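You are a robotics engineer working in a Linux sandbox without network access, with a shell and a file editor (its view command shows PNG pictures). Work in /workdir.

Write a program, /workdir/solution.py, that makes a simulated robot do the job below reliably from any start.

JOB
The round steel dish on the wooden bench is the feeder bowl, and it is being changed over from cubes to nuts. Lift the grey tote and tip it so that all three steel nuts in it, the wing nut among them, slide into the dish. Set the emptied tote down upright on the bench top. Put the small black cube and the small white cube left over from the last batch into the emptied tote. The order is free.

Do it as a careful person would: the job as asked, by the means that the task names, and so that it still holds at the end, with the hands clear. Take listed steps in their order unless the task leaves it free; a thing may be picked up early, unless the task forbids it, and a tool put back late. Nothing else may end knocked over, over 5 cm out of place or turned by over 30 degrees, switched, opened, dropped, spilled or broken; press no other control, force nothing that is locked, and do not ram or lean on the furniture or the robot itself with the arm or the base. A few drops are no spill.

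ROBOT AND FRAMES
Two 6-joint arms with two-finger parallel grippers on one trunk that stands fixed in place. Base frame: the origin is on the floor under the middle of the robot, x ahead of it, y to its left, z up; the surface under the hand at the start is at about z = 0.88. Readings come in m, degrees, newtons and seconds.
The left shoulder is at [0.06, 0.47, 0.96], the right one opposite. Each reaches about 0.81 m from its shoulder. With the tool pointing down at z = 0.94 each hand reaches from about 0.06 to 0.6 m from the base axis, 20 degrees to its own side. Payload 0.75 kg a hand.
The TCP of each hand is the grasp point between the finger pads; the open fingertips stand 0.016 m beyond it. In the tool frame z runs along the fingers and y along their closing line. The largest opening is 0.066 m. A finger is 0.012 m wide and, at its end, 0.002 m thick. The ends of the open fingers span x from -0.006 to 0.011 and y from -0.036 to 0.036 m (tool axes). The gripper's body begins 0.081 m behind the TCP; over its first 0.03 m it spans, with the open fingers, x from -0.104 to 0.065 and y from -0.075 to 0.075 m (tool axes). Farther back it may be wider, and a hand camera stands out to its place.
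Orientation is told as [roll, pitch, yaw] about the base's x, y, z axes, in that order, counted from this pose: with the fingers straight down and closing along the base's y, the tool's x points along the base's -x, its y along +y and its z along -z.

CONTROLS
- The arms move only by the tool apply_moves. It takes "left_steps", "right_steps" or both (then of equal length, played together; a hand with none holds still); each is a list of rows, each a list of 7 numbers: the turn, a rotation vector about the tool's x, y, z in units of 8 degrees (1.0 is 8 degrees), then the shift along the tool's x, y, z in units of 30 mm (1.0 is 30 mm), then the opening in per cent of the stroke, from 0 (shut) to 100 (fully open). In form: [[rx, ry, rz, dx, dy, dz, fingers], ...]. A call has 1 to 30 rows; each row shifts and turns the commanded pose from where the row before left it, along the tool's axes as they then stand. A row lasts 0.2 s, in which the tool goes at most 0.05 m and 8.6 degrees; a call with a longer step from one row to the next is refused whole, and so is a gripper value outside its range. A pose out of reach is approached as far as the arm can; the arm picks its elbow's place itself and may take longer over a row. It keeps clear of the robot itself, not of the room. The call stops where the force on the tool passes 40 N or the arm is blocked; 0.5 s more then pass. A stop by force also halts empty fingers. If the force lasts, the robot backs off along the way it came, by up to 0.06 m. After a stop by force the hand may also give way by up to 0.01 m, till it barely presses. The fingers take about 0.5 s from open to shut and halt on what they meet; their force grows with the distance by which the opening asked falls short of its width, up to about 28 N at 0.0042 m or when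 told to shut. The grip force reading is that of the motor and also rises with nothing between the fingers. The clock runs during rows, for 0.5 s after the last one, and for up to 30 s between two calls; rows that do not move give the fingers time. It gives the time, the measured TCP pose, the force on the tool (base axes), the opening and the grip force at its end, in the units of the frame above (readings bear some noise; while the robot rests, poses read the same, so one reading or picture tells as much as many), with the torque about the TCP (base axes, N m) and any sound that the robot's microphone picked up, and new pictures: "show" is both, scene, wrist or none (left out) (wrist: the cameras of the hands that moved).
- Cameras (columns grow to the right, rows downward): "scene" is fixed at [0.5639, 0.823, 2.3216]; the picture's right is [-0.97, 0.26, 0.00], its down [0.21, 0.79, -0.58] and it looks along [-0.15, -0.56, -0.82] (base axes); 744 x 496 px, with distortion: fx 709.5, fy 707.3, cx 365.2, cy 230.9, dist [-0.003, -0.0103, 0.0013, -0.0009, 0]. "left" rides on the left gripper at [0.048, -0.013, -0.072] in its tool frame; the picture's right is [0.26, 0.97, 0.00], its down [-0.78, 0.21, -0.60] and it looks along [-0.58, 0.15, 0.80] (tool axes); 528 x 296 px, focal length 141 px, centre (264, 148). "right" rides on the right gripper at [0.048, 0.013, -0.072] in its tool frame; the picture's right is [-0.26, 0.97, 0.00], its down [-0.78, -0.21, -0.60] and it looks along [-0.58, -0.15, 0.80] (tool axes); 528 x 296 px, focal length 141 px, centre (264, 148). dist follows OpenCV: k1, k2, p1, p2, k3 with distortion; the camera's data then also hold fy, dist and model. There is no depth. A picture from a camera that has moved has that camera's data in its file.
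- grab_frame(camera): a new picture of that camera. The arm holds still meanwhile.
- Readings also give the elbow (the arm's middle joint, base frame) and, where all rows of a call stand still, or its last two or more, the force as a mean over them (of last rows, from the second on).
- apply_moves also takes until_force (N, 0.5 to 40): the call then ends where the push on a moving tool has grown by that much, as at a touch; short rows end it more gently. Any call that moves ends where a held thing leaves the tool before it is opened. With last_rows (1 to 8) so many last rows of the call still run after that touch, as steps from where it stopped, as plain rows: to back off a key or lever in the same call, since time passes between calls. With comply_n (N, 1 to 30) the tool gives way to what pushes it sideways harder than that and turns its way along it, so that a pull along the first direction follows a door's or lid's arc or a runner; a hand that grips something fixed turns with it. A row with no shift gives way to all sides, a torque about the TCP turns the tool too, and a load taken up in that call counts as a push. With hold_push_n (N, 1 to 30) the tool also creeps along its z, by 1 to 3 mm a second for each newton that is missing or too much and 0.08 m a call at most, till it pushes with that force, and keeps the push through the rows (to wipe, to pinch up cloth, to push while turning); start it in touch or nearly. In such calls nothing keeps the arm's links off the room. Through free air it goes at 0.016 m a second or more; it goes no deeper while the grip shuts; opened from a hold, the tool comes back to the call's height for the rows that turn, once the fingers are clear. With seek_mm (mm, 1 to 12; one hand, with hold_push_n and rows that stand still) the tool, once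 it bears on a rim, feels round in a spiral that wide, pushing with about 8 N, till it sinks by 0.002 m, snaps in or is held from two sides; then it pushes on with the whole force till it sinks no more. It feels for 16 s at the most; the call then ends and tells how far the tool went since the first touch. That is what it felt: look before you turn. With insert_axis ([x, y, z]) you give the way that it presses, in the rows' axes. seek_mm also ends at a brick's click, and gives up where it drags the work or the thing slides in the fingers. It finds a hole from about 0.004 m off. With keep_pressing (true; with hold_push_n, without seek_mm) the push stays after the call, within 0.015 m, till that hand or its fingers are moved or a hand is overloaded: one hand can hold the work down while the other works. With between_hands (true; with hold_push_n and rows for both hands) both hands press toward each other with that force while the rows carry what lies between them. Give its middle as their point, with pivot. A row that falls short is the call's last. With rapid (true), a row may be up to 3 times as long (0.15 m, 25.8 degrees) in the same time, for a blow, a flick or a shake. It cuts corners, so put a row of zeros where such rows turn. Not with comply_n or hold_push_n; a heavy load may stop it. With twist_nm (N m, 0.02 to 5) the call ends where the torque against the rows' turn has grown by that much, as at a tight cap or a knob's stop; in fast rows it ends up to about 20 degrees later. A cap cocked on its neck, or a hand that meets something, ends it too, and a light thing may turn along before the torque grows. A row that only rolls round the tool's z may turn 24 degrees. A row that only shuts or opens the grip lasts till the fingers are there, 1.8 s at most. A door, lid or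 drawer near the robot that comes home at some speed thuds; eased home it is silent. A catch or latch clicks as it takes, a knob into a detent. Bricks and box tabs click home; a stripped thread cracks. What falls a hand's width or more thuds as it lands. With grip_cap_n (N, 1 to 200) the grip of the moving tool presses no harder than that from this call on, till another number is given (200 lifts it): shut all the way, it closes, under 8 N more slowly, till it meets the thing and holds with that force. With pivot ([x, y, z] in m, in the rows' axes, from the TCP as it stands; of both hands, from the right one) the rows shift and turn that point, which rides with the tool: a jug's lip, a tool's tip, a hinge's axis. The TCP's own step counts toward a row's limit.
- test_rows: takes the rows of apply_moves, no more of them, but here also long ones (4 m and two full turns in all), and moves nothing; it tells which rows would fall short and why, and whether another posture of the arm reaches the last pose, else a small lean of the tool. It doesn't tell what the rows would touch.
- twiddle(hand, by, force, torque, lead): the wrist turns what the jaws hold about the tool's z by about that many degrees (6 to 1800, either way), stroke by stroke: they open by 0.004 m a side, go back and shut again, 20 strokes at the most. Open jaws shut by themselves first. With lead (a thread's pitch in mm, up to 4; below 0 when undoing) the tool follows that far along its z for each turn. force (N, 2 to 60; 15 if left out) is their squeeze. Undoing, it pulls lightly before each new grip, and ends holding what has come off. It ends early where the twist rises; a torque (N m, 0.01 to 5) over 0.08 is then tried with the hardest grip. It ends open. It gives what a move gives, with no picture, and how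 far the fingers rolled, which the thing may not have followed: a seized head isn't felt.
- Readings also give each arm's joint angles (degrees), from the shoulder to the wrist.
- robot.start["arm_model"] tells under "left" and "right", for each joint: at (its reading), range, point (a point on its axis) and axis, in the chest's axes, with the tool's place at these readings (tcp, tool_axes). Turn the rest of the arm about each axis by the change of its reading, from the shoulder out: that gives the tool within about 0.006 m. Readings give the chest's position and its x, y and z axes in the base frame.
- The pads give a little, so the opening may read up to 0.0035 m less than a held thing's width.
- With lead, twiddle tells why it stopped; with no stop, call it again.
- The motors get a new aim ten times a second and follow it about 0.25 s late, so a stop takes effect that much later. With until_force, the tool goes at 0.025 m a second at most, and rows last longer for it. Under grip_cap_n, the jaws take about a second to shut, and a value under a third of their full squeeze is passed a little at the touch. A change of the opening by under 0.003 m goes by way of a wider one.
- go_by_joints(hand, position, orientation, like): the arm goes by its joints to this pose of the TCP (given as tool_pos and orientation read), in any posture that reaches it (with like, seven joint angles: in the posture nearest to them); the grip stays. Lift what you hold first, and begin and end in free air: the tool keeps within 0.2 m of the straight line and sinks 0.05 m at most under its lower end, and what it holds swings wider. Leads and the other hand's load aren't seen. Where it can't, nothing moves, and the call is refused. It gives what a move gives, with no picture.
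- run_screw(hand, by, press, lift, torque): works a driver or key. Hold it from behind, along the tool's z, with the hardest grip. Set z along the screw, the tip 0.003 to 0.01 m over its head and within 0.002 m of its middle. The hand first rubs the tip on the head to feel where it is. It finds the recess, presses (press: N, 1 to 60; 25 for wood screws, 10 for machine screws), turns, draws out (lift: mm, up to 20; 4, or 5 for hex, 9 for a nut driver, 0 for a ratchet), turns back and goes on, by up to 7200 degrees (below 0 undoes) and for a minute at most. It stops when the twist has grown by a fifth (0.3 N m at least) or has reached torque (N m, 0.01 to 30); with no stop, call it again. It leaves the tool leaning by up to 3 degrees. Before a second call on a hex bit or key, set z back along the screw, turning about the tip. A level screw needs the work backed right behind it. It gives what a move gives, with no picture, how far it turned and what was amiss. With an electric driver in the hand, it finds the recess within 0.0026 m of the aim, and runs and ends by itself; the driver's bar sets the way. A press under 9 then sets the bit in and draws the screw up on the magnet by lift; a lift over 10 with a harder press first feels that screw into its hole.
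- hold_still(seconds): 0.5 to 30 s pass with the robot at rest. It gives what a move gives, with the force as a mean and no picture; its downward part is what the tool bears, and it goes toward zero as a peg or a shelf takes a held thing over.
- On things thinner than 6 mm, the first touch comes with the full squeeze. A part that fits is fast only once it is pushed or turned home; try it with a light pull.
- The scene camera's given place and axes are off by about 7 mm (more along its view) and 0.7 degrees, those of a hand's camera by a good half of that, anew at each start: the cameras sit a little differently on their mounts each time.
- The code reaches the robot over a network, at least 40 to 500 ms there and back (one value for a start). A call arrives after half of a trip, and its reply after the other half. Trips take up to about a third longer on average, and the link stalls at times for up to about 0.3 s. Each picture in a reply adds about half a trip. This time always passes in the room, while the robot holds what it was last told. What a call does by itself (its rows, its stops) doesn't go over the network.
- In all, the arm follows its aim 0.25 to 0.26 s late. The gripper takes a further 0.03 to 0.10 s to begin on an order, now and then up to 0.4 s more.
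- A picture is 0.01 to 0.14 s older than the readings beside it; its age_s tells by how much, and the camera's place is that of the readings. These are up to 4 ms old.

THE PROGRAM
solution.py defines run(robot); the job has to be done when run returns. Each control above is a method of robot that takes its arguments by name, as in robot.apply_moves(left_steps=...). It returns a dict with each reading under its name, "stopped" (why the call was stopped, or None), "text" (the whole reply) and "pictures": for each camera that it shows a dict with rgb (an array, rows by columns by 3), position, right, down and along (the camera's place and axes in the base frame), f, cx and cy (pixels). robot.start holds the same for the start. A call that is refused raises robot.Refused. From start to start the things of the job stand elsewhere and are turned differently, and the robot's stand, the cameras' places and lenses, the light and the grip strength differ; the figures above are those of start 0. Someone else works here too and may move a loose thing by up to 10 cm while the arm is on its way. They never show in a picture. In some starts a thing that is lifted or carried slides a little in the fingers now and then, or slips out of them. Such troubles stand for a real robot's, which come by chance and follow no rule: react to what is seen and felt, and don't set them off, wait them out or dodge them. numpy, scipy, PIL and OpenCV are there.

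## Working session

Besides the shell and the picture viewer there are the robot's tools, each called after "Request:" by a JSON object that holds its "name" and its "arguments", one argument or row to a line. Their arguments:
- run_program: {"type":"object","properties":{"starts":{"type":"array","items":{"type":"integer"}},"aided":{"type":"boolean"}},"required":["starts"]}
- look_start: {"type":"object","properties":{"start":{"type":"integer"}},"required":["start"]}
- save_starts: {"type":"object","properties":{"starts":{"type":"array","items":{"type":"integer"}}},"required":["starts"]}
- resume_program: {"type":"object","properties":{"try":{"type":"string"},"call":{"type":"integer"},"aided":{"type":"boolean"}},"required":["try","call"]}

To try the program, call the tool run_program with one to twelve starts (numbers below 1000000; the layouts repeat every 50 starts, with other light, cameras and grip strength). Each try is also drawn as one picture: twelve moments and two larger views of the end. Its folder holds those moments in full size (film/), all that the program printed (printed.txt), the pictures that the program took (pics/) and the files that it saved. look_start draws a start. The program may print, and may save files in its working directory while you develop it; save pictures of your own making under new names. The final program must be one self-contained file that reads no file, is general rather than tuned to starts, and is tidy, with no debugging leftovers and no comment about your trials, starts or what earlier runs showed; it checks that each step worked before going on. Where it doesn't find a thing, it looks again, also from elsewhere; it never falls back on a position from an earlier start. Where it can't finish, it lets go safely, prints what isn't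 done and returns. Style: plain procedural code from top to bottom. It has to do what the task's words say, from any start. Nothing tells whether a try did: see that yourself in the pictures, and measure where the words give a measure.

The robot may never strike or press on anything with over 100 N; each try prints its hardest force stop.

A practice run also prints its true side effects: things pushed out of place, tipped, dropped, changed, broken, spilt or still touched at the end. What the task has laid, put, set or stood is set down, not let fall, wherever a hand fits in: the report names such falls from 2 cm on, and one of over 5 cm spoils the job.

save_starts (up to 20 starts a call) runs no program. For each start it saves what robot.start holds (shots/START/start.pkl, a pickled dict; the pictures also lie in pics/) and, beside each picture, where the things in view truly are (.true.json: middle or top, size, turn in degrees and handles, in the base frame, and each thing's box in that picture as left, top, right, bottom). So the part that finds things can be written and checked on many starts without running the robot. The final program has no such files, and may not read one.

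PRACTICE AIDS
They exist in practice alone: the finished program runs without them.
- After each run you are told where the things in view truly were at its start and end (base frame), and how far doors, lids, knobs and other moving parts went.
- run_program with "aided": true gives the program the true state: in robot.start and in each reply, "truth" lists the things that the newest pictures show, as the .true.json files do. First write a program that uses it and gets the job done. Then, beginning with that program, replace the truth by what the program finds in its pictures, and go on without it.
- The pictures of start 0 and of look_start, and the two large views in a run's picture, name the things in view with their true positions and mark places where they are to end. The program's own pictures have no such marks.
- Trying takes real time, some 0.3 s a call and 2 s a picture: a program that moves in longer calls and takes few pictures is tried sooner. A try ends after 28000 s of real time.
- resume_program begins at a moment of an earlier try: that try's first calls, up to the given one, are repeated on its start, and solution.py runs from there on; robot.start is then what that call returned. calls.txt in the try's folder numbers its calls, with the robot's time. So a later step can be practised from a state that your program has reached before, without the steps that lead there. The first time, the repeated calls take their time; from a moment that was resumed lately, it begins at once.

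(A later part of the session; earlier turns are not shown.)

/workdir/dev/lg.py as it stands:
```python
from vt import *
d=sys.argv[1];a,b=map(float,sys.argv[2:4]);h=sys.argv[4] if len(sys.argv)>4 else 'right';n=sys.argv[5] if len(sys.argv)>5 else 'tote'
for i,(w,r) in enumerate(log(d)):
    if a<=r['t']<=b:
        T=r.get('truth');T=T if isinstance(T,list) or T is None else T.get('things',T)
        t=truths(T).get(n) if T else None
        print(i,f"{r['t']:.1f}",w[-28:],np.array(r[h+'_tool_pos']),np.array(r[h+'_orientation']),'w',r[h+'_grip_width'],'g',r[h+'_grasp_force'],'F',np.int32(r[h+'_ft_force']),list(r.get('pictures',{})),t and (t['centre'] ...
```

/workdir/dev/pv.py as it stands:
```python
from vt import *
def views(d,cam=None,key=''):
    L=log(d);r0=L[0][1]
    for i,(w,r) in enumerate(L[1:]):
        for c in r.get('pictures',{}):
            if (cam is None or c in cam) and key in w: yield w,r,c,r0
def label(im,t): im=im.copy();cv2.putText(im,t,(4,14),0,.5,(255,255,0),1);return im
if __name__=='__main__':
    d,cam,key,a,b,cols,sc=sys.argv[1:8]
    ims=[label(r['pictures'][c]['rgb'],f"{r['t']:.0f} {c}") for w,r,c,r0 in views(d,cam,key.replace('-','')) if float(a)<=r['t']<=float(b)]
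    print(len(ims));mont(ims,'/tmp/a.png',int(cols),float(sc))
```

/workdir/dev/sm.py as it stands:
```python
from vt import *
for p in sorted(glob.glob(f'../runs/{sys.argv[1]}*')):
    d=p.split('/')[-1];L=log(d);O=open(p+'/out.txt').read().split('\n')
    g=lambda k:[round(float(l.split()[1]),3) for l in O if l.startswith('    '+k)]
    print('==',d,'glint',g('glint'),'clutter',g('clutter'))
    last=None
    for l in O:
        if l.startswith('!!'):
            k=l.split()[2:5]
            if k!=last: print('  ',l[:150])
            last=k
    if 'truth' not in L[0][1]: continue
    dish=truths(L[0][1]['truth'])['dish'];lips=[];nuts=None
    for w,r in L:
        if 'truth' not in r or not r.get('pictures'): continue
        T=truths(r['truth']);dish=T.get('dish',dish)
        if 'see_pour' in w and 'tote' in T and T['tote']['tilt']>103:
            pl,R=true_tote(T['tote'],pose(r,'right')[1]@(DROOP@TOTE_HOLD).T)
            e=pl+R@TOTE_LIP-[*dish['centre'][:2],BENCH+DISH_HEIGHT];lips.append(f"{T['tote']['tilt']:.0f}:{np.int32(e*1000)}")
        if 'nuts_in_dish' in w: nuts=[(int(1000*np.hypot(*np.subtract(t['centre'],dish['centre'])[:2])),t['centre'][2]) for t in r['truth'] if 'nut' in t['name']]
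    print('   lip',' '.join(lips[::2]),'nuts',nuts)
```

Request:
{"name": "run_program", "arguments": {
  "starts": [24,25,26,27,28,29,30,31,32,33],
  "aided": true
}}

```text
start 24: the program ran to its end; ended at 220 s after 157 calls; force stops 0; side effects: none; picture: runs/013_start24/film.png
truly, at the start (base frame, m): grey tote middle [0.42, 0.0, 0.94], turned -90.0 degrees; steel parts dish middle [0.504, -0.265, 0.901], turned 98.0 degrees; nut middle [0.42, 0.0, 0.888], turned -90.0 degrees; wing nut middle [0.45, -0.025, 0.894], turned -90.0 degrees; nut middle [0.42, -0.05, 0.888], turned -90.0 degrees; side bench top top [0.538, -0.12, 0.88], turned -90.0 degrees; cube middle [0.267, -0.301, 0.892], turned 171.0 degrees; cube middle [0.345, 0.182, 0.892], turned 145.0 degrees; pen middle [0.318, 0.744, 0.961], turned -93.0 degrees; pen middle [0.318, 0.786, 0.961], turned -88.0 degrees; cube middle [0.226, 0.746, 0.897], turned -89.0 degrees; spray bottle trigger middle [0.682, 0.352, 1.105], turned to -0.0 degrees (shut 0.0, open 20.0); worn pen middle [0.318, 0.828, 0.961], turned -96.0 degrees; microfibre cloth middle [0.433, -0.463, 0.883], its own corners [[0.286, -0.33, 0.883], [0.297, -0.59, 0.883], [0.563, -0.586, 0.883], [0.552, -0.327, 0.886]], 100% lying open; cube middle [0.226, 0.788, 0.897], turned -91.0 degrees; lid middle [0.7, -0.32, 1.09], turned -90.0 degrees
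truly, at the end (base frame, m): grey tote middle [0.407, -0.024, 0.94], turned -91.0 degrees; steel parts dish middle [0.504, -0.265, 0.901], turned 98.0 degrees; nut middle [0.538, -0.289, 0.902], turned -27.0 degrees; wing nut middle [0.46, -0.266, 0.905], turned 44.0 degrees; nut middle [0.472, -0.295, 0.898], turned -109.0 degrees; side bench top top [0.538, -0.12, 0.88], turned -90.0 degrees; cube middle [0.41, 0.03, 0.896], turned 179.0 degrees; cube middle [0.411, -0.063, 0.896], turned 178.0 degrees
truly, parts that move: spray bottle trigger turns from 0 (shut) to 20 (open) degrees: -0 at the start, -0 to -0 on the way, -0 at the end; second socket switch turns from -7 (shut) to 7 (open) degrees: 7 at the start, 7 to 7 on the way, 7 at the end; socket switch turns from -7 (shut) to 7 (open) degrees: -7 at the start, -7 to -7 on the way, -7 at the end
Done: tote emptied and set down
Done: three nuts seen in the dish
Done: black cube put into the tote
Done: white cube put into the tote
Done: hands clear

start 25: the program ran to its end; ended at 238 s after 167 calls; force stops 0; side effects: none; picture: runs/013_start25/film.png
truly, at the start (base frame, m): grey tote middle [0.42, 0.0, 0.94], turned -90.0 degrees; steel parts dish middle [0.531, -0.264, 0.901], turned -96.0 degrees; nut middle [0.42, 0.0, 0.888], turned -90.0 degrees; wing nut middle [0.45, -0.025, 0.894], turned -90.0 degrees; nut middle [0.42, -0.05, 0.888], turned -90.0 degrees; side bench top top [0.538, -0.12, 0.88], turned -90.0 degrees; cube middle [0.309, -0.227, 0.892], turned -75.0 degrees; cube middle [0.487, 0.205, 0.892], turned 113.0 degrees; pen middle [0.318, 0.744, 0.961], turned -93.0 degrees; pen middle [0.318, 0.786, 0.961], turned -88.0 degrees; cube middle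 [0.226, 0.746, 0.897], turned -89.0 degrees; spray bottle trigger middle [0.682, 0.352, 1.105], turned to -0.0 degrees (shut 0.0, open 20.0); worn pen middle [0.318, 0.828, 0.961], turned -96.0 degrees; cube middle [0.226, 0.788, 0.897], turned -91.0 degrees; cube pallet middle [0.205, 0.788, 0.886], turned -90.0 degrees; pen rack middle [0.318, 0.828, 0.914], turned -90.0 degrees
truly, at the end (base frame, m): grey tote middle [0.416, 0.012, 0.94], turned -91.0 degrees; steel parts dish middle [0.531, -0.264, 0.901], turned -96.0 degrees; nut middle [0.514, -0.307, 0.898], turned 27.0 degrees; wing nut middle [0.485, -0.27, 0.901], turned -13.0 degrees; nut middle [0.489, -0.237, 0.898], turned 65.0 degrees; cube middle [0.419, 0.053, 0.896], turned -91.0 degrees; cube middle [0.412, -0.029, 0.896], turned 92.0 degrees
truly, parts that move: spray bottle trigger turns from 0 (shut) to 20 (open) degrees: -0 at the start, -0 to -0 on the way, -0 at the end; second socket switch turns from -7 (shut) to 7 (open) degrees: 7 at the start, 7 to 7 on the way, 7 at the end; socket switch turns from -7 (shut) to 7 (open) degrees: -7 at the start, -7 to -7 on the way, -7 at the end
Setback: the tote is not where it was.
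Done: tote emptied and set down
Done: three nuts seen in the dish
Done: black cube put into the tote
Done: white cube put into the tote
Done: hands clear

start 26: the program ran to its end; ended at 204 s after 151 calls; force stops 0; side effects: none; picture: runs/013_start26/film.png
truly, at the start (base frame, m): grey tote middle [0.47, 0.0, 0.94], turned -90.0 degrees; steel parts dish middle [0.599, -0.288, 0.902], turned 50.0 degrees; nut middle [0.47, 0.0, 0.888], turned -90.0 degrees; wing nut middle [0.5, -0.025, 0.894], turned -90.0 degrees; nut middle [0.47, -0.05, 0.888], turned -90.0 degrees; side bench top top [0.588, -0.12, 0.88], turned -90.0 degrees; cube middle [0.334, -0.217, 0.892], turned -143.0 degrees; pen middle [0.368, 0.744, 0.961], turned -93.0 degrees; pen middle [0.368, 0.786, 0.961], turned -88.0 degrees; cube middle [0.276, 0.746, 0.897], turned -89.0 degrees; worn pen middle [0.368, 0.828, 0.961], turned -96.0 degrees; cube middle [0.276, 0.788, 0.897], turned -91.0 degrees; wand switch middle [0.168, 0.773, 0.903], slid to 0.0 (shut 0.0, open 0.008); cube pallet middle [0.255, 0.788, 0.886], turned -90.0 degrees; loop wand middle [0.168, 0.807, 0.89], turned 90.0 degrees
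truly, at the end (base frame, m): grey tote middle [0.428, 0.006, 0.94], turned -90.0 degrees; steel parts dish middle [0.599, -0.288, 0.902], turned 50.0 degrees; nut middle [0.554, -0.305, 0.899], turned 81.0 degrees; wing nut middle [0.578, -0.32, 0.901], turned 155.0 degrees; nut middle [0.594, -0.291, 0.899], turned -104.0 degrees; side bench top top [0.588, -0.12, 0.88], turned -90.0 degrees; cube middle [0.431, 0.049, 0.896], turned 179.0 degrees; cube middle [0.43, -0.035, 0.896], turned 4.0 degrees
truly, parts that move: wand switch slides from 0 (shut) to 8 (open) mm: 0 at the start, 0 to 0 on the way, 0 at the end; left side bench drawer slides from 0 (shut) to 385 (open) mm: 0 at the start, 0 to 0 on the way, 0 at the end; right side bench drawer slides from 0 (shut) to 385 (open) mm: 0 at the start, 0 to 0 on the way, 0 at the end; second socket switch turns from -7 (shut) to 7 (open) degrees: 7 at the start, 7 to 7 on the way, 7 at the end; spray bottle trigger turns from 0 (shut) to 20 (open) degrees: -0 at the start, -0 to -0 on the way, -0 at the end; socket switch turns from -7 (shut) to 7 (open) degrees: -7 at the start, -7 to -7 on the way, -7 at the end
Done: tote emptied and set down
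Done: three nuts seen in the dish
Done: black cube put into the tote
Done: white cube put into the tote
Done: hands clear

start 27: the program ran to its end; ended at 272 s after 178 calls; force stops 0; side effects: none; picture: runs/013_start27/film.png
truly, at the start (base frame, m): grey tote middle [0.42, 0.05, 0.94], turned -90.0 degrees; steel parts dish middle [0.507, -0.235, 0.901], turned -34.0 degrees; nut middle [0.42, 0.05, 0.888], turned -90.0 degrees; wing nut middle [0.45, 0.025, 0.894], turned -90.0 degrees; nut middle [0.42, 0.0, 0.888], turned -90.0 degrees; side bench top top [0.538, -0.07, 0.88], turned -90.0 degrees; cube middle [0.365, -0.216, 0.892], turned 155.0 degrees; cube middle [0.525, 0.268, 0.892], turned -155.0 degrees; pen middle [0.318, 0.794, 0.961], turned -93.0 degrees; spray bottle trigger middle [0.682, 0.402, 1.105], turned to -0.0 degrees (shut 0.0, open 20.0); pen middle [0.318, 0.836, 0.961], turned -88.0 degrees; cube middle [0.226, 0.796, 0.897], turned -89.0 degrees; microfibre cloth middle [0.433, -0.413, 0.883], its own corners [[0.286, -0.28, 0.883], [0.297, -0.54, 0.883], [0.563, -0.536, 0.883], [0.552, -0.277, 0.886]], 100% lying open
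truly, at the end (base frame, m): grey tote middle [0.393, 0.103, 0.94], turned -93.0 degrees; steel parts dish middle [0.507, -0.235, 0.901], turned -34.0 degrees; nut middle [0.491, -0.213, 0.902], turned -78.0 degrees; wing nut middle [0.471, -0.217, 0.905], turned 56.0 degrees; nut middle [0.484, -0.219, 0.902], turned -80.0 degrees; side bench top top [0.538, -0.07, 0.88], turned -90.0 degrees; cube middle [0.394, 0.118, 0.896], turned -92.0 degrees; cube middle [0.395, 0.046, 0.896], turned 179.0 degrees; microfibre cloth middle [0.433, -0.413, 0.883], its own corners [[0.286, -0.28, 0.883], [0.297, -0.54, 0.883], [0.563, -0.536, 0.883], [0.552, -0.277, 0.886]], 100% lying open
truly, parts that move: spray bottle trigger turns from 0 (shut) to 20 (open) degrees: -0 at the start, -0 to -0 on the way, -0 at the end; second socket switch turns from -7 (shut) to 7 (open) degrees: 7 at the start, 7 to 7 on the way, 7 at the end; socket switch turns from -7 (shut) to 7 (open) degrees: -7 at the start, -7 to -7 on the way, -7 at the end
Setback: the tote is not standing where it should.
Done: tote emptied and set down
NOT DONE: three nuts seen in the dish
Done: black cube put into the tote
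Done: white cube put into the tote
Done: hands clear

start 28: the program ran to its end; ended at 211 s after 161 calls; force stops 0; side effects: none; picture: runs/013_start28/film.png
truly, at the start (base frame, m): grey tote middle [0.42, 0.0, 0.94], turned -90.0 degrees; steel parts dish middle [0.556, -0.254, 0.901], turned 14.0 degrees; nut middle [0.42, 0.0, 0.888], turned -90.0 degrees; wing nut middle [0.45, -0.025, 0.894], turned -90.0 degrees; nut middle [0.42, -0.05, 0.888], turned -90.0 degrees; side bench top top [0.538, -0.12, 0.88], turned -90.0 degrees; cube middle [0.262, -0.231, 0.892], turned 4.0 degrees; cube middle [0.31, 0.195, 0.892], turned 15.0 degrees; pen middle [0.318, 0.744, 0.961], turned -93.0 degrees; pen middle [0.318, 0.786, 0.961], turned -88.0 degrees; spray bottle trigger middle [0.682, 0.352, 1.105], turned to -0.0 degrees (shut 0.0, open 20.0); cube middle [0.226, 0.746, 0.897], turned -89.0 degrees; worn pen middle [0.318, 0.828, 0.961], turned -96.0 degrees; microfibre cloth middle [0.433, -0.463, 0.883], its own corners [[0.286, -0.33, 0.883], [0.297, -0.59, 0.883], [0.563, -0.586, 0.883], [0.552, -0.327, 0.886]], 100% lying open; cube middle [0.226, 0.788, 0.897], turned -91.0 degrees; lid middle [0.7, -0.32, 1.09], turned -90.0 degrees
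truly, at the end (base frame, m): grey tote middle [0.413, 0.003, 0.94], turned -90.0 degrees; steel parts dish middle [0.556, -0.254, 0.901], turned 14.0 degrees; nut middle [0.573, -0.303, 0.898], turned 63.0 degrees; wing nut middle [0.541, -0.244, 0.904], turned -110.0 degrees; cube middle [0.418, 0.046, 0.896], turned 2.0 degrees; cube middle [0.411, -0.036, 0.896], turned 2.0 degrees
truly, parts that move: spray bottle trigger turns from 0 (shut) to 20 (open) degrees: -0 at the start, -0 to -0 on the way, -0 at the end; second socket switch turns from -7 (shut) to 7 (open) degrees: 7 at the start, 7 to 7 on the way, 7 at the end; socket switch turns from -7 (shut) to 7 (open) degrees: -7 at the start, -7 to -7 on the way, -7 at the end
Done: tote emptied and set down
Done: three nuts seen in the dish
Done: black cube put into the tote
Done: white cube put into the tote
Done: hands clear

start 29: the program ran to its end; ended at 250 s after 160 calls; force stops 0; side effects: none; picture: runs/013_start29/film.png
truly, at the start (base frame, m): grey tote middle [0.42, 0.05, 0.94], turned -90.0 degrees; steel parts dish middle [0.524, -0.232, 0.901], turned -71.0 degrees; nut middle [0.42, 0.05, 0.888], turned -90.0 degrees; wing nut middle [0.45, 0.025, 0.894], turned -90.0 degrees; nut middle [0.42, 0.0, 0.888], turned -90.0 degrees; side bench top top [0.538, -0.07, 0.88], turned -90.0 degrees; cube middle [0.321, -0.248, 0.892], turned -105.0 degrees; cube middle [0.405, 0.339, 0.892], turned -105.0 degrees; pen middle [0.318, 0.794, 0.961], turned -93.0 degrees; spray bottle trigger middle [0.682, 0.402, 1.105], turned to -0.0 degrees (shut 0.0, open 20.0); pen middle [0.318, 0.836, 0.961], turned -88.0 degrees; cube middle [0.226, 0.796, 0.897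], turned -89.0 degrees
truly, at the end (base frame, m): grey tote middle [0.401, 0.06, 0.94], turned -90.0 degrees; steel parts dish middle [0.524, -0.232, 0.901], turned -71.0 degrees; nut middle [0.505, -0.28, 0.898], turned 178.0 degrees; wing nut middle [0.558, -0.243, 0.899], turned 126.0 degrees; nut middle [0.506, -0.256, 0.898], turned 107.0 degrees; side bench top top [0.538, -0.07, 0.88], turned -90.0 degrees; cube middle [0.406, 0.101, 0.896], turned -90.0 degrees; cube middle [0.395, 0.022, 0.896], turned -180.0 degrees
truly, parts that move: spray bottle trigger turns from 0 (shut) to 20 (open) degrees: -0 at the start, -0 to -0 on the way, -0 at the end; second socket switch turns from -7 (shut) to 7 (open) degrees: 7 at the start, 7 to 7 on the way, 7 at the end; socket switch turns from -7 (shut) to 7 (open) degrees: -7 at the start, -7 to -7 on the way, -7 at the end
Done: tote emptied and set down
Done: three nuts seen in the dish
Done: black cube put into the tote
Done: white cube put into the tote
Done: hands clear

start 30: the program ran to its end; ended at 283 s after 161 calls; force stops 0; side effects: none; picture: runs/013_start30/film.png
truly, at the start (base frame, m): grey tote middle [0.47, -0.05, 0.94], turned -90.0 degrees; steel parts dish middle [0.582, -0.343, 0.902], turned -151.0 degrees; nut middle [0.47, -0.05, 0.888], turned -90.0 degrees; wing nut middle [0.5, -0.075, 0.894], turned -90.0 degrees; nut middle [0.47, -0.1, 0.888], turned -90.0 degrees; side bench top top [0.588, -0.17, 0.88], turned -90.0 degrees; cube middle [0.291, -0.23, 0.892], turned 92.0 degrees; pen middle [0.368, 0.694, 0.961], turned -93.0 degrees; pen middle [0.368, 0.736, 0.961], turned -88.0 degrees; cube middle [0.276, 0.696, 0.897], turned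 -89.0 degrees; worn pen middle [0.368, 0.778, 0.961], turned -96.0 degrees; cube middle [0.276, 0.738, 0.897], turned -91.0 degrees; wand switch middle [0.168, 0.723, 0.903], slid to 0.0 (shut 0.0, open 0.008); cube pallet middle [0.255, 0.738, 0.886], turned -90.0 degrees; loop wand middle [0.168, 0.757, 0.89], turned 90.0 degrees; pen rack middle [0.368, 0.778, 0.914], turned -90.0 degrees
truly, at the end (base frame, m): grey tote middle [0.438, -0.036, 0.94], turned -90.0 degrees; steel parts dish middle [0.582, -0.343, 0.902], turned -151.0 degrees; nut middle [0.53, -0.342, 0.903], turned 2.0 degrees; wing nut middle [0.602, -0.364, 0.901], turned 84.0 degrees; nut middle [0.549, -0.378, 0.904], turned -169.0 degrees; side bench top top [0.588, -0.17, 0.88], turned -90.0 degrees; cube middle [0.436, 0.01, 0.896], turned 180.0 degrees; cube middle [0.442, -0.066, 0.896], turned 2.0 degrees
truly, parts that move: wand switch slides from 0 (shut) to 8 (open) mm: 0 at the start, 0 to 0 on the way, 0 at the end; left side bench drawer slides from 0 (shut) to 385 (open) mm: 0 at the start, 0 to 0 on the way, 0 at the end; right side bench drawer slides from 0 (shut) to 385 (open) mm: 0 at the start, 0 to 0 on the way, 0 at the end; second socket switch turns from -7 (shut) to 7 (open) degrees: 7 at the start, 7 to 7 on the way, 7 at the end; spray bottle trigger turns from 0 (shut) to 20 (open) degrees: -0 at the start, -0 to -0 on the way, -0 at the end; socket switch turns from -7 (shut) to 7 (open) degrees: -7 at the start, -7 to -7 on the way, -7 at the end
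Done: tote emptied and set down
Done: three nuts seen in the dish
Done: black cube put into the tote
Done: white cube put into the tote
Done: hands clear

start 31: the program ran to its end; ended at 226 s after 154 calls; force stops 0; side effects: none; picture: runs/013_start31/film.png
truly, at the start (base frame, m): grey tote middle [0.42, -0.05, 0.94], turned -90.0 degrees; steel parts dish middle [0.484, -0.323, 0.901], turned -80.0 degrees; nut middle [0.42, -0.05, 0.888], turned -90.0 degrees; wing nut middle [0.45, -0.075, 0.894], turned -90.0 degrees; nut middle [0.42, -0.1, 0.888], turned -90.0 degrees; side bench top top [0.538, -0.17, 0.88], turned -90.0 degrees; cube middle [0.264, -0.289, 0.892], turned 176.0 degrees; cube middle [0.464, 0.174, 0.892], turned 89.0 degrees; pen middle [0.318, 0.694, 0.961], turned -93.0 degrees; pen middle [0.318, 0.736, 0.961], turned -88.0 degrees; cube middle [0.226, 0.696, 0.897], turned -89.0 degrees; worn pen middle [0.318, 0.778, 0.961], turned -96.0 degrees; cube middle [0.226, 0.738, 0.897], turned -91.0 degrees; pen rack middle [0.318, 0.778, 0.914], turned -90.0 degrees; pen middle [0.318, 0.82, 0.961], turned -86.0 degrees; cube pallet middle [0.205, 0.738, 0.886], turned -90.0 degrees
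truly, at the end (base frame, m): grey tote middle [0.406, -0.046, 0.94], turned -90.0 degrees; steel parts dish middle [0.484, -0.323, 0.901], turned -80.0 degrees; nut middle [0.47, -0.346, 0.902], turned 160.0 degrees; wing nut middle [0.44, -0.345, 0.904], turned 88.0 degrees; nut middle [0.469, -0.372, 0.902], turned -75.0 degrees; cube middle [0.405, -0.027, 0.896], turned 177.0 degrees; cube middle [0.411, -0.088, 0.896], turned 89.0 degrees
truly, parts that move: second socket switch turns from -7 (shut) to 7 (open) degrees: 7 at the start, 7 to 7 on the way, 7 at the end; spray bottle trigger turns from 0 (shut) to 20 (open) degrees: -0 at the start, -0 to -0 on the way, -0 at the end; socket switch turns from -7 (shut) to 7 (open) degrees: -7 at the start, -7 to -7 on the way, -7 at the end
Done: tote emptied and set down
Done: three nuts seen in the dish
Done: black cube put into the tote
Done: white cube put into the tote
Done: hands clear

start 32: the program ran to its end; ended at 290 s after 227 calls; force stops 0; side effects: none; picture: runs/013_start32/film.png
truly, at the start (base frame, m): grey tote middle [0.42, 0.0, 0.94], turned -90.0 degrees; steel parts dish middle [0.468, -0.263, 0.901], turned 67.0 degrees; nut middle [0.42, 0.0, 0.888], turned -90.0 degrees; wing nut middle [0.45, -0.025, 0.894], turned -90.0 degrees; nut middle [0.42, -0.05, 0.888], turned -90.0 degrees; side bench top top [0.538, -0.12, 0.88], turned -90.0 degrees; cube middle [0.313, -0.293, 0.892], turned -12.0 degrees; cube middle [0.514, 0.245, 0.892], turned -166.0 degrees; pen middle [0.318, 0.744, 0.961], turned -93.0 degrees; pen middle [0.318, 0.786, 0.961], turned -88.0 degrees; cube middle [0.226, 0.746, 0.897], turned -89.0 degrees; spray bottle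 trigger middle [0.682, 0.352, 1.105], turned to -0.0 degrees (shut 0.0, open 20.0); worn pen middle [0.318, 0.828, 0.961], turned -96.0 degrees; lid middle [0.7, -0.32, 1.09], turned -90.0 degrees; microfibre cloth middle [0.433, -0.463, 0.883], its own corners [[0.286, -0.33, 0.883], [0.297, -0.59, 0.883], [0.563, -0.586, 0.883], [0.552, -0.327, 0.886]], 100% lying open; cube middle [0.226, 0.788, 0.897], turned -91.0 degrees
truly, at the end (base frame, m): grey tote middle [0.401, 0.007, 0.94], turned -89.0 degrees; steel parts dish middle [0.468, -0.263, 0.901], turned 67.0 degrees; nut middle [0.44, -0.287, 0.902], turned -91.0 degrees; wing nut middle [0.473, -0.303, 0.899], turned -37.0 degrees; nut middle [0.481, -0.289, 0.903], turned 146.0 degrees; side bench top top [0.538, -0.12, 0.88], turned -90.0 degrees; cube middle [0.413, 0.047, 0.896], turned -3.0 degrees; cube middle [0.4, -0.028, 0.896], turned -177.0 degrees; left side bench drawer middle [0.418, 0.109, 0.759], slid to 0.0 (shut 0.0, open 0.385)
truly, parts that move: spray bottle trigger turns from 0 (shut) to 20 (open) degrees: -0 at the start, -0 to -0 on the way, -0 at the end; second socket switch turns from -7 (shut) to 7 (open) degrees: 7 at the start, 7 to 7 on the way, 7 at the end; socket switch turns from -7 (shut) to 7 (open) degrees: -7 at the start, -7 to -7 on the way, -7 at the end; left side bench drawer slides from 0 (shut) to 385 (open) mm: 0 at the start, 0 to 0 on the way, 0 at the end
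Setback: the left arm is blocked.
Done: tote emptied and set down
Done: three nuts seen in the dish
Done: black cube put into the tote
Done: white cube put into the tote
Done: hands clear

start 33: the program ran to its end; ended at 243 s after 184 calls; force stops 0; side effects: none; picture: runs/013_start33/film.png
truly, at the start (base frame, m): grey tote middle [0.42, 0.0, 0.94], turned -90.0 degrees; steel parts dish middle [0.492, -0.3, 0.903], turned 162.0 degrees; nut middle [0.42, 0.0, 0.888], turned -90.0 degrees; wing nut middle [0.45, -0.025, 0.894], turned -90.0 degrees; nut middle [0.42, -0.05, 0.888], turned -90.0 degrees; side bench top top [0.538, -0.12, 0.88], turned -90.0 degrees; cube middle [0.359, -0.226, 0.892], turned -9.0 degrees; cube middle [0.434, 0.185, 0.892], turned 125.0 degrees; pen middle [0.318, 0.744, 0.961], turned -93.0 degrees; pen middle [0.318, 0.786, 0.961], turned -88.0 degrees; spray bottle trigger middle [0.682, 0.352, 1.105], turned to -0.0 degrees (shut 0.0, open 20.0); cube middle [0.226, 0.746, 0.897], turned -89.0 degrees; worn pen middle [0.318, 0.828, 0.961], turned -96.0 degrees; microfibre cloth middle [0.433, -0.463, 0.883], its own corners [[0.286, -0.33, 0.883], [0.297, -0.59, 0.883], [0.563, -0.586, 0.883], [0.552, -0.327, 0.886]], 100% lying open; lid middle [0.7, -0.32, 1.09], turned -90.0 degrees; cube middle [0.226, 0.788, 0.897], turned -91.0 degrees
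truly, at the end (base frame, m): grey tote middle [0.396, -0.023, 0.94], turned -90.0 degrees; steel parts dish middle [0.492, -0.301, 0.903], turned 162.0 degrees; nut middle [0.515, -0.257, 0.898], turned -10.0 degrees; wing nut middle [0.456, -0.319, 0.902], turned -31.0 degrees; nut middle [0.492, -0.331, 0.905], turned -17.0 degrees; side bench top top [0.538, -0.12, 0.88], turned -90.0 degrees; cube middle [0.393, 0.009, 0.896], turned 2.0 degrees; cube middle [0.404, -0.075, 0.896], turned -180.0 degrees
truly, parts that move: spray bottle trigger turns from 0 (shut) to 20 (open) degrees: -0 at the start, -0 to -0 on the way, -0 at the end; second socket switch turns from -7 (shut) to 7 (open) degrees: 7 at the start, 7 to 7 on the way, 7 at the end; socket switch turns from -7 (shut) to 7 (open) degrees: -7 at the start, -7 to -7 on the way, -7 at the end
Setback: the fingers missed the white cube.
Done: tote emptied and set down
Done: three nuts seen in the dish
Done: black cube put into the tote
Done: white cube put into the tote
Done: hands clear
```

```bash
cd /workdir/dev && python3 sm.py 013
```

```text
== 013_start24 glint [0.061] clutter [2090.0]
   lip 105:[ 2 13 23] 118:[ 5 21 19] nuts [(41, 0.902), (44, 0.905), (43, 0.898)]
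== 013_start25 glint [0.039] clutter [1892.0]
   lip 108:[ 2 21 26] 120:[ 3 15 19] nuts [(46, 0.898), (46, 0.901), (49, 0.898)]
== 013_start26 glint [0.063] clutter [2091.0]
   lip 106:[ 6 14 21] 120:[ 8 13 29] nuts [(48, 0.899), (38, 0.901), (5, 0.899)]
== 013_start27 glint [0.051, 0.046] clutter [1062.0, 1097.0, 1102.0, 1138.0]
   lip 104:[10 35 38] 113:[ 6 31 30] 124:[ 6 27 23] nuts [(27, 0.902), (40, 0.905), (28, 0.902)]
== 013_start28 glint [0.066] clutter [2186.0]
   lip 109:[ 4 32 25] 122:[ 4 36 20] nuts [(51, 0.898), (18, 0.904), (42, 0.898)]
== 013_start29 glint [0.059] clutter [2115.0]
   lip 106:[ 8 12 20] 118:[ 4  2 13] nuts [(51, 0.898), (35, 0.899), (30, 0.898)]
== 013_start30 glint [0.094] clutter [1634.0]
   lip 107:[10 19 26] 119:[ 9 15 29] nuts [(52, 0.903), (28, 0.901), (48, 0.904)]
== 013_start31 glint [0.133] clutter [1762.0]
   lip 105:[11 20 26] 117:[ 8 22 22] nuts [(26, 0.902), (49, 0.904), (51, 0.902)]
== 013_start32 glint [0.039] clutter [1799.0]
   !!SETBACK in move the left arm is blocked
   lip 109:[11 15 30] 121:[ 8 17 25] nuts [(36, 0.902), (40, 0.899), (29, 0.903)]
== 013_start33 glint [0.033] clutter [1710.0]
   lip 111:[ 7 31 28] 123:[ 4 26 23] nuts [(49, 0.898), (40, 0.902), (30, 0.905)]
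```

```bash
cd /workdir/dev; sed -n 3,16p ../runs/013_start25/out.txt | cut -c1-140; echo; grep -n -A22 "free " ../runs/013_start27/out.txt | cut -c1-140; echo; grep -n -B14 -A6 SETBACK ../runs/013_start32/out.txt | cut -c1-160
```

```text
    search tote scene [0.68 0.68 0.3 ] [0.429 0.008 0.88 ] [0 0 0]
    search dish scene [0.67 0.66 0.19] [ 0.542 -0.251  0.888] [0 0 0]
    search black cube scene [0.77 0.34 0.34] [ 0.321 -0.219  0.879] [ 0  0 12]
    search white cube scene [0.69 0.4  0.36] [0.495 0.214 0.88 ] [ 0  0 24]
10.4 take_tote/close_in r [ 0.335 -0.097  1.095] err [-4 -4  4] lead [4 4 0] F 16 w 0.0663 q [ 46   8  75  16  78 -44]
    search tote wrist [0.61 0.61 0.61] [0.427 0.014 0.886] [ 2 -3  0]
13.2 take_tote/close_in r [ 0.323 -0.037  1.042] err [ 0  0 -3] lead [ 0  3 -2] F 13 w 0.0663 q [ 53  13  79  13  64 -41]
    search tote wrist [0.61 0.61 0.61] [0.423 0.033 0.883] [ 0 -1  1]
17.2 let_go/park r [ 0.111 -0.206  1.101] err [1 4 1] lead [-1 -3  2] F 12 w 0.0663 q [ 79 -16  99   0  96   1]
    search tote scene [0.68 0.68 0.28] [0.429 0.009 0.881] [0 0 0]
    search dish scene [0.68 0.67 0.18] [ 0.542 -0.252  0.888] [0 0 5]
    search black cube scene [0.77 0.41 0.38] [ 0.321 -0.219  0.879] [ 0  0 12]
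    search white cube scene [0.69 0.4  0.35] [0.495 0.214 0.88 ] [ 0  0 24]
21.9 take_tote/close_in r [ 0.336 -0.095  1.094] err [-3 -2  4] lead [3 2 0] F 16 w 0.0663 q [ 46   9  74  16  79 -44]

67:    free [-0.027 -0.01   0.   ]
68-128.9 set_tote_down r [0.297 0.035 1.053] err [ 0 -4  5] lead [0 4 8] F 27 w 0.0044 q [ 63  24  60   2  71 -28]
69-    held True [0.53  0.531] [ 1 -5 -1] [-4 11  0]
70-134.2 set_tote_down r [0.299 0.034 0.989] err [0 0 1] lead [ 0  0 30] F 25 w 0.0044 q [ 63  21  80   4  48 -29]
71-    lowered right [-1  0  1]
72-149.1 set_tote_down r [ 0.299 -0.022  1.056] err [  0   4 -12] lead [ 0 -4 15] F 7 w 0.0657 q [ 60  10  81   5  59 -33]
73-151.7 nuts_in_dish r [ 0.472 -0.25   1.059] err [  2   1 -11] lead [-2 -1 15] F 9 w 0.0657 q [27  8 81  0 72  0]
74-152.9 nuts_in_dish r [ 0.469 -0.256  1.006] err [ 0 -4  3] lead [-1  2 11] F 17 w 0.0657 q [27  7 93  0 58  0]
75-    search dish wrist [0.83 0.83 0.22] [ 0.505 -0.232  0.886] [0 0 0]
76-    clutter 1062
77-155.5 nuts_in_dish r [ 0.463 -0.256  1.073] err [2 1 2] lead [-4  1  8] F 19 w 0.0657 q [28  5 82  0 71  0]
78-156.5 nuts_in_dish r [ 0.459 -0.257  1.032] err [-1  0  1] lead [-3  1  7] F 16 w 0.0657 q [28  5 91  0 63  0]
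79-    search dish wrist [0.83 0.83 0.83] [ 0.505 -0.232  0.887] [1 0 2]
80-    clutter 1097
81-160.6 look_into_tote r [ 0.39  -0.045  1.067] err [ 1 -4  6] lead [-1  4 -3] F 25 w 0.0657 q [ 48  25  54  11  82 -33]
82-    search tote wrist [0.55 0.54 0.22] [0.394 0.117 0.881] [ 0 -3 -2]
83-164.1 let_go/park r [ 0.111 -0.207  1.101] err [0 3 1] lead [ 0 -3  2] F 13 w 0.0657 q [ 79 -16  99   0  97   1]
84-    search tote scene [0.71 0.71 0.2 ] [0.387 0.111 0.879] [0 1 0]
85-    search dish scene [0.81 0.81 0.21] [ 0.506 -0.229  0.888] [0 0 0]
86-    search black cube scene [0.73 0.51 0.41] [ 0.363 -0.215  0.879] [ 0  0 66]
87-    search white cube scene [0.64 0.59 0.47] [0.523 0.267 0.879] [-1  0 19]
88-169.3 look_into_tote r [ 0.381 -0.003  1.063] err [-3 -4  3] lead [3 4 0] F 21 w 0.0657 q [ 50  27  55  14  74 -31]
89-    search tote wrist [0.55 0.54 0.53] [0.389 0.115 0.886] [ 0 -1  0]

113-    search white cube scene [0.57 0.55 0.48] [0.514 0.253 0.88 ] [ 0  0 17]
114-    pick left [-0.    -0.5   -0.866]
115-    put (array([-0.   , -0.039,  0.029]), array([ 0.   , -0.574, -0.819]))
116-182.6 stow_cube/close_in l [0.49  0.314 1.074] err [-4 -1  3] lead [4 1 0] F 15 w 0.0531 q [  8   9  80  26  78 -66]
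117-183.5 stow_cube/close_in l [0.498 0.315 1.025] err [4 0 7] lead [ 0  2 -7] F 7 w 0.0531 q [  8  10  88  28  68 -71]
118-    search white cube wrist [0.77 0.74] [0.513 0.242 0.886] [-2  1 16]
119-185.9 stow_cube/close_in l [0.508 0.269 0.947] err [0 0 0] lead [ 0  0 -5] F 6 w 0.0531 q [ 12  19  91  33  58 -75]
120-    search white cube wrist [0.81] [0.515 0.243 0.882] [-3  0 15]
121-187.0 stow_cube/close_in l [0.516 0.25  0.906] err [1 2 0] lead [-2 -2 -5] F 6 w 0.0531 q [ 14  24  92  36  52 -79]
122-189.7 stow_cube l [0.513 0.249 0.928] err [ -2   0 -26] lead [ 0 -2 21] F 9 w 0.0238 q [ 15  23  89  34  57 -73]
123-    put (array([-0.   , -0.039,  0.029]), array([ 0.   , -0.574, -0.819]))
124-192.6 stow_cube/close_in l [0.404 0.078 1.06 ] err [0 3 0] lead [ 0 -3  3] F 27 w 0.0238 q [ 45  26  52   8  89 -36]
125-    search tote wrist [0.64 0.64 0.64] [0.399 0.007 0.883] [-1 -2  0]
126-196.4 stow_cube/close_in l [0.393 0.059 1.032] err [ 0 -1  0] lead [-1  2 20] F 21 w 0.0238 q [ 41  16  81  30  58 -59]
127:!!SETBACK in move the left arm is blocked
128-204.5 let_go l [0.527 0.232 1.031] err [ 10 -16 -38] lead [-10  15  42] F 23 w 0.0238 q [ 17  23  68  26  76 -61]
129-207.1 let_go l [0.523 0.24  0.905] err [ 7 -9 -9] lead [-7  9 13] F 19 w 0.0238 q [ 16  26  88  33  53 -77]
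130-    lowered left [ 7 -5 -1]
131-219.1 let_go/park l [0.115 0.203 1.075] err [  5  -6 -25] lead [-5  6 29] F 15 w 0.066 q [ 78 -13 102   0  95  -1]
132-    search tote scene [0.73 0.73 0.73] [ 0.406 -0.006  0.887] [1 1 1]
133-    search dish scene [0.75 0.21 0.19] [ 0.473 -0.259  0.894] [0 0 4]
```

```bash
cd /workdir/dev && grep -n -A16 "pick left" ../runs/013_start33/out.txt | cut -c1-160
```

```text
122:    pick left [-0.22  -0.604 -0.766]
123-    put (array([-0.   , -0.039,  0.029]), array([ 0.   , -0.574, -0.819]))
124-188.2 stow_cube/close_in l [0.412 0.265 1.079] err [0 0 8] lead [ 0  0 -4] F 5 w 0.0531 q [ 14  -4 100  37  68 -72]
125-189.1 stow_cube/close_in l [0.412 0.266 1.013] err [0 0 8] lead [ 0  0 -4] F 5 w 0.0531 q [ 13  -2 110  41  58 -81]
126-    search white cube wrist [0.8  0.11] [0.42  0.202 0.869] [ 1  5 25]
127-190.7 stow_cube/close_in l [0.429 0.235 0.934] err [0 3 4] lead [ 0 -3  0] F 11 w 0.0531 q [ 16  13 106  45  57 -89]
128-    search white cube wrist [0.72 0.72] [0.424 0.199 0.874] [ 1 -1 30]
129-193.1 stow_cube/close_in l [0.422 0.2   0.898] err [ 0  0 -1] lead [-1  0 -2] F 5 w 0.0531 q [ 23  13 114  52  39 -93]
130-200.0 let_go/park l [0.112 0.205 1.099] err [ 1 -5  0] lead [-1  5  4] F 12 w 0.066 q [ 79 -15  99   0  97   1]
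131-    search tote scene [0.66 0.66 0.36] [ 0.391 -0.025  0.884] [0 1 0]
132-    search dish scene [0.7  0.7  0.69] [ 0.486 -0.3    0.89 ] [-1  0  0]
133-    search black cube scene [0.71 0.32 0.28] [0.391 0.005 0.882] [0 0 3]
134-    search white cube scene [0.67 0.46 0.36] [0.434 0.169 0.879] [ 0  0 39]
135-204.3 stow_cube/locate l [0.26  0.286 1.136] err [ 0 -3 -4] lead [0 3 8] F 8 w 0.066 q [ 46 -18  94  -4  98  34]
136-    search tote wrist [0.42 0.42 0.42] [ 0.403 -0.02   0.872] [ 0 -2 -1]
137-    search white cube wrist [0.67 0.46 0.45] [0.424 0.183 0.888] [ 0  0 46]
138-207.6 stow_cube/locate/park l [0.112 0.211 1.106] err [1 1 5] lead [-1 -1 -1] F 5 w 0.066 q [ 79 -17  99   0  98   2]
139:    pick left [ 0.22  -0.604 -0.766]
140-    put (array([-0.   , -0.039,  0.029]), array([ 0.   , -0.574, -0.819]))
141-210.7 stow_cube/close_in l [0.457 0.262 1.073] err [-1  0  2] lead [1 0 1] F 17 w 0.053 q [ 11  19  69  38  98 -98]
142-211.7 stow_cube/close_in l [0.459 0.261 1.013] err [0 0 8] lead [ 0  0 -4] F 6 w 0.053 q [  11   21   78   38   90 -105]
143-    search white cube wrist [0.67 0.14] [0.433 0.195 0.872] [ 2  0 41]
144-214.1 stow_cube/close_in l [0.451 0.218 0.932] err [0 0 0] lead [-2 -2 -3] F 5 w 0.053 q [  17   28   81   37   81 -110]
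145-    search white cube wrist [0.66 0.65 0.17] [0.436 0.188 0.874] [ 1 -1 39]
146-215.3 stow_cube/close_in l [0.436 0.187 0.9  ] err [0 0 0] lead [-2 -1 -3] F 5 w 0.053 q [  22   30   85   38   74 -112]
147-218.1 stow_cube l [0.432 0.187 0.927] err [ -3   0 -22] lead [ 0 -2 19] F 8 w 0.024 q [  22   28   83   38   79 -108]
148-    put (array([-0.   , -0.039,  0.029]), array([ 0.   , -0.574, -0.819]))
149-222.0 stow_cube/close_in l [0.394 0.055 1.052] err [ 2  0 -8] lead [-2  0 12] F 16 w 0.024 q [ 46  25  57  11  82 -35]
150-    search tote wrist [0.59 0.58 0.58] [ 0.4   -0.003  0.88 ] [3 0 1]
151-224.8 stow_cube/close_in l [0.399 0.033 1.035] err [0 0 0] lead [-1  1 22] F 18 w 0.024 q [ 44  23  68  23  66 -48]
152-228.1 stow_cube/close_in l [ 0.398 -0.053  0.926] err [0 0 0] lead [ 0 -3  6] F 21 w 0.024 q [ 51  41  58  21  56 -45]
153-    lowered left [ 3 -5 -7]
154-238.4 stow_cube l [0.398 0.016 1.044] err [  1  -3 -22] lead [-1  3 26] F 7 w 0.0386 q [ 46  28  57  20  74 -44]
155-240.3 stow_cube/look_into_tote l [0.395 0.055 1.067] err [3 0 7] lead [-5  3 19] F 24 w 0.0658 q [ 46  24  56  11  82 -35]
```

```bash
cd /workdir/dev && python3 lg.py 013_start33 186 198 left "white cube" | cut -c1-200; echo; python3 lg.py 013_start32 192 219 left "white cube" | cut -c1-200;  python3 lg.py 013_start27 145 162 | cut -c1-200 | awk 'NR%2'; python3 pv.py 013_start33 left - 188 215 3 1
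```

```text
138 188.2 stow_cube/close_in [0.412 0.265 1.079] [  0.6 -39.3 -77.4] w 0.0531 g 0.1 F [0 0 5] [] ([0.434, 0.185, 0.892], 125.0, 0, [0.88, 0.905])
139 189.1 stow_cube/close_in [0.412 0.266 1.013] [  0.6 -39.5 -77.4] w 0.0531 g 0.1 F [0 0 5] [] ([0.434, 0.185, 0.892], 125.0, 0, [0.88, 0.905])
140 189.1 stow_cube/close_in [0.412 0.266 1.013] [  0.6 -39.5 -77.4] w 0.0531 g 0.1 F [0 0 5] ['left'] ([0.434, 0.185, 0.892], 125.0, 0, [0.88, 0.905])
141 190.7 stow_cube/close_in [0.429 0.235 0.934] [ -7.3 -38.4 -79.2] w 0.0531 g 0.0 F [-11   4   0] [] ([0.434, 0.185, 0.892], 125.0, 0, [0.88, 0.905])
142 190.7 stow_cube/close_in [0.429 0.235 0.934] [ -7.3 -38.4 -79.2] w 0.0531 g 0.0 F [-11   4   0] ['left'] ([0.434, 0.185, 0.892], 125.0, 0, [0.88, 0.905])
143 192.3 stow_cube/close_in [0.425 0.198 0.903] [  2.1 -39.1 -80.8] w 0.0531 g 0.1 F [2 0 6] [] ([0.434, 0.185, 0.892], 125.0, 0, [0.88, 0.905])
144 193.1 stow_cube/close_in [0.422 0.2   0.898] [  1.7 -38.9 -80.2] w 0.0531 g 0.1 F [3 0 4] [] ([0.434, 0.185, 0.892], 125.0, 0, [0.88, 0.905])
145 194.5 stow_cube [0.422 0.199 0.898] [  1.8 -39.1 -80.2] w 0.0 g 18.7 F [ 1 -1  4] [] ([0.435, 0.171, 0.892], 133.0, 0, [0.88, 0.905])
146 195.8 let_go [0.423 0.2   0.897] [  1.9 -38.9 -80. ] w 0.0381 g 0.2 F [3 0 3] [] ([0.435, 0.171, 0.892], 133.0, 0, [0.88, 0.905])
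147 197.4 let_go [0.425 0.198 1.069] [  0.3 -37.8 -78.9] w 0.0381 g 0.0 F [ 0  0 -6] [] ([0.435, 0.171, 0.892], 133.0, 0, [0.88, 0.905])

146 192.6 stow_cube/close_in [0.404 0.078 1.06 ] [  0.1 -13.5 -82.8] w 0.0238 g 33.5 F [-17  17 -12] [] ([0.406, 0.076, 1.048], -174.0, 19, [1.031, 1.064])
147 192.6 stow_cube/close_in [0.404 0.078 1.06 ] [  0.1 -13.5 -82.8] w 0.0238 g 33.5 F [-17  17 -12] ['left'] ([0.406, 0.076, 1.048], -174.0, 19, [1.031, 1.064])
148 194.9 stow_cube/close_in [0.394 0.053 1.02 ] [  0.2 -31.9 -90.9] w 0.0238 g 33.4 F [ 16 -16   4] [] ([0.394, 0.049, 1.006], 177.0, 2, [0.993, 1.019])
149 195.7 stow_cube/close_in [0.394 0.054 1.017] [  1.4 -34.9 -91.3] w 0.0238 g 33.0 F [ 16 -14   2] [] ([0.393, 0.049, 1.003], 177.0, 4, [0.989, 1.016])
150 196.4 stow_cube/close_in [0.393 0.059 1.032] [  3.1 -36.9 -91.9] w 0.0238 g 33.0 F [ 15 -14   3] [] ([0.392, 0.053, 1.018], 178.0, 6, [1.004, 1.032])
151 198.2 stow_cube/close_in [ 0.396 -0.009  0.962] [  3.3 -37.9 -91. ] w 0.0238 g 32.5 F [-10  16  13] [] ([0.419, 0.041, 0.896], -3.0, 0, [0.884, 0.909])
152 198.9 stow_cube/close_in [ 0.396 -0.021  0.964] [  3.6 -39.3 -90.1] w 0.0238 g 33.2 F [-11  23  22] [] ([0.418, 0.031, 0.896], -2.0, 0, [0.884, 0.909])
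153 200.1 let_go [ 0.392 -0.031  1.03 ] [  1.9 -35.2 -91.2] w 0.0238 g 33.1 F [-7 11 -7] [] ([0.419, 0.027, 0.896], -2.0, 0, [0.884, 0.909])
154 201.8 let_go [0.473 0.076 1.026] [  0.  -31.2 -84. ] w 0.0238 g 32.7 F [ 12 -10  -1] [] ([0.473, 0.071, 1.013], -176.0, 3, [0.999, 1.026])
155 203.6 let_go [0.518 0.194 1.031] [ -1.8 -29.1 -77.3] w 0.0238 g 32.8 F [ 23 -10   2] [] ([0.518, 0.189, 1.017], -170.0, 4, [1.004, 1.031])
156 204.5 let_go [0.527 0.232 1.031] [ -2.7 -28.9 -74.9] w 0.0238 g 32.7 F [22 -7  3] [] ([0.527, 0.228, 1.018], -168.0, 4, [1.004, 1.031])
157 206.3 let_go [0.525 0.237 0.921] [ -1.2 -30.5 -76.1] w 0.0238 g 32.7 F [ 2 -1  5] [] ([0.524, 0.233, 0.908], -169.0, 3, [0.895, 0.921])
158 207.1 let_go [0.523 0.24  0.905] [ -0.6 -31.2 -75.7] w 0.0238 g 33.3 F [12 -1 15] [] ([0.522, 0.235, 0.893], -169.0, 2, [0.88, 0.906])
159 208.0 let_go/lower [0.521 0.243 0.905] [ -0.9 -33.7 -73.1] w 0.0238 g 32.1 F [18 -7 17] [] ([0.519, 0.238, 0.892], -166.0, 1, [0.88, 0.905])
160 208.8 let_go/lower [0.521 0.244 0.905] [ -0.6 -34.1 -73.2] w 0.0238 g 33.4 F [12 -5 21] [] ([0.519, 0.239, 0.892], -166.0, 1, [0.88, 0.905])
161 209.5 let_go/lower [0.521 0.244 0.904] [ -0.3 -34.5 -73.3] w 0.0239 g 32.9 F [ 9 -1 28] [] ([0.519, 0.239, 0.892], -166.0, 1, [0.88, 0.905])
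162 210.3 let_go/lower [0.522 0.244 0.904] [  0.1 -35.1 -73.4] w 0.0239 g 33.0 F [ 7  0 33] [] ([0.52, 0.238, 0.892], -166.0, 1, [0.88, 0.905])
163 211.0 let_go/lower [0.523 0.243 0.904] [  0.8 -35.6 -73.6] w 0.024 g 33.4 F [ 4  0 37] [] ([0.521, 0.238, 0.892], -166.0, 1, [0.88, 0.905])
164 212.0 let_go/lower [0.523 0.243 0.904] [  0.5 -35.3 -73. ] w 0.024 g 32.6 F [-5  0 19] [] ([0.521, 0.238, 0.892], -166.0, 0, [0.88, 0.905])
165 213.3 let_go [0.526 0.246 0.903] [  0.6 -35.1 -72.6] w 0.0369 g 0.2 F [10 -4 20] [] ([0.522, 0.238, 0.892], -166.0, 0, [0.88, 0.905])
166 214.9 let_go [0.535 0.231 1.035] [ -1.5 -30.9 -73.7] w 0.0381 g 0.1 F [ 0  0 -7] [] ([0.522, 0.238, 0.892], -166.0, 0, [0.88, 0.905])
167 215.9 let_go/park [0.54  0.215 1.057] [ -1.1 -28.  -76. ] w 0.066 g 0.0 F [-23   8 -10] [] ([0.522, 0.238, 0.892], -166.0, 0, [0.88, 0.905])
91 145.9 set_tote_down/lower [0.298 0.035 0.96 ] [-14.9 -31.9  95.9] w 0.0045 g 33.0 F [-4 -8 -1] [] ([0.392, 0.039, 0.946], -91.0, 4, [0.879, 1.013])
93 149.1 set_tote_down [ 0.299 -0.022  1.056] [-11.8 -26.4  94.7] w 0.0657 g 0.1 F [ 0  0 -7] [] ([0.39, 0.038, 0.94], -91.0, 0, [0.88, 1.0])
95 152.9 nuts_in_dish [ 0.469 -0.256  1.006] [ -0.2 -20.4  27.5] w 0.0657 g 0.0 F [16  6  2] [] ([0.392, 0.11, 0.94], -91.0, 0, [0.88, 1.0])
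97 154.5 nuts_in_dish [ 0.469 -0.257  1.075] [  0.3 -19.4  27.3] w 0.0657 g 0.0 F [-3 -1 -7] [] ([0.392, 0.11, 0.94], -91.0, 0, [0.88, 1.0])
99 156.5 nuts_in_dish [ 0.459 -0.257  1.032] [ -0.1 -20.   27.9] w 0.0657 g 0.1 F [14  7  4] [] ([0.392, 0.11, 0.94], -91.0, 0, [0.88, 1.0])
101 158.2 look_into_tote [ 0.459 -0.259  1.078] [  0.  -19.3  27.9] w 0.0657 g 0.2 F [-5 -2 -8] [] ([0.392, 0.11, 0.94], -91.0, 0, [0.88, 1.0])
103 160.6 look_into_tote [ 0.39  -0.045  1.067] [  0.1 -20.1  81.5] w 0.0657 g 0.0 F [-15 -17 -10] ['right'] ([0.392, 0.11, 0.94], -91.0, 0, [0.88, 1.0])
5
```

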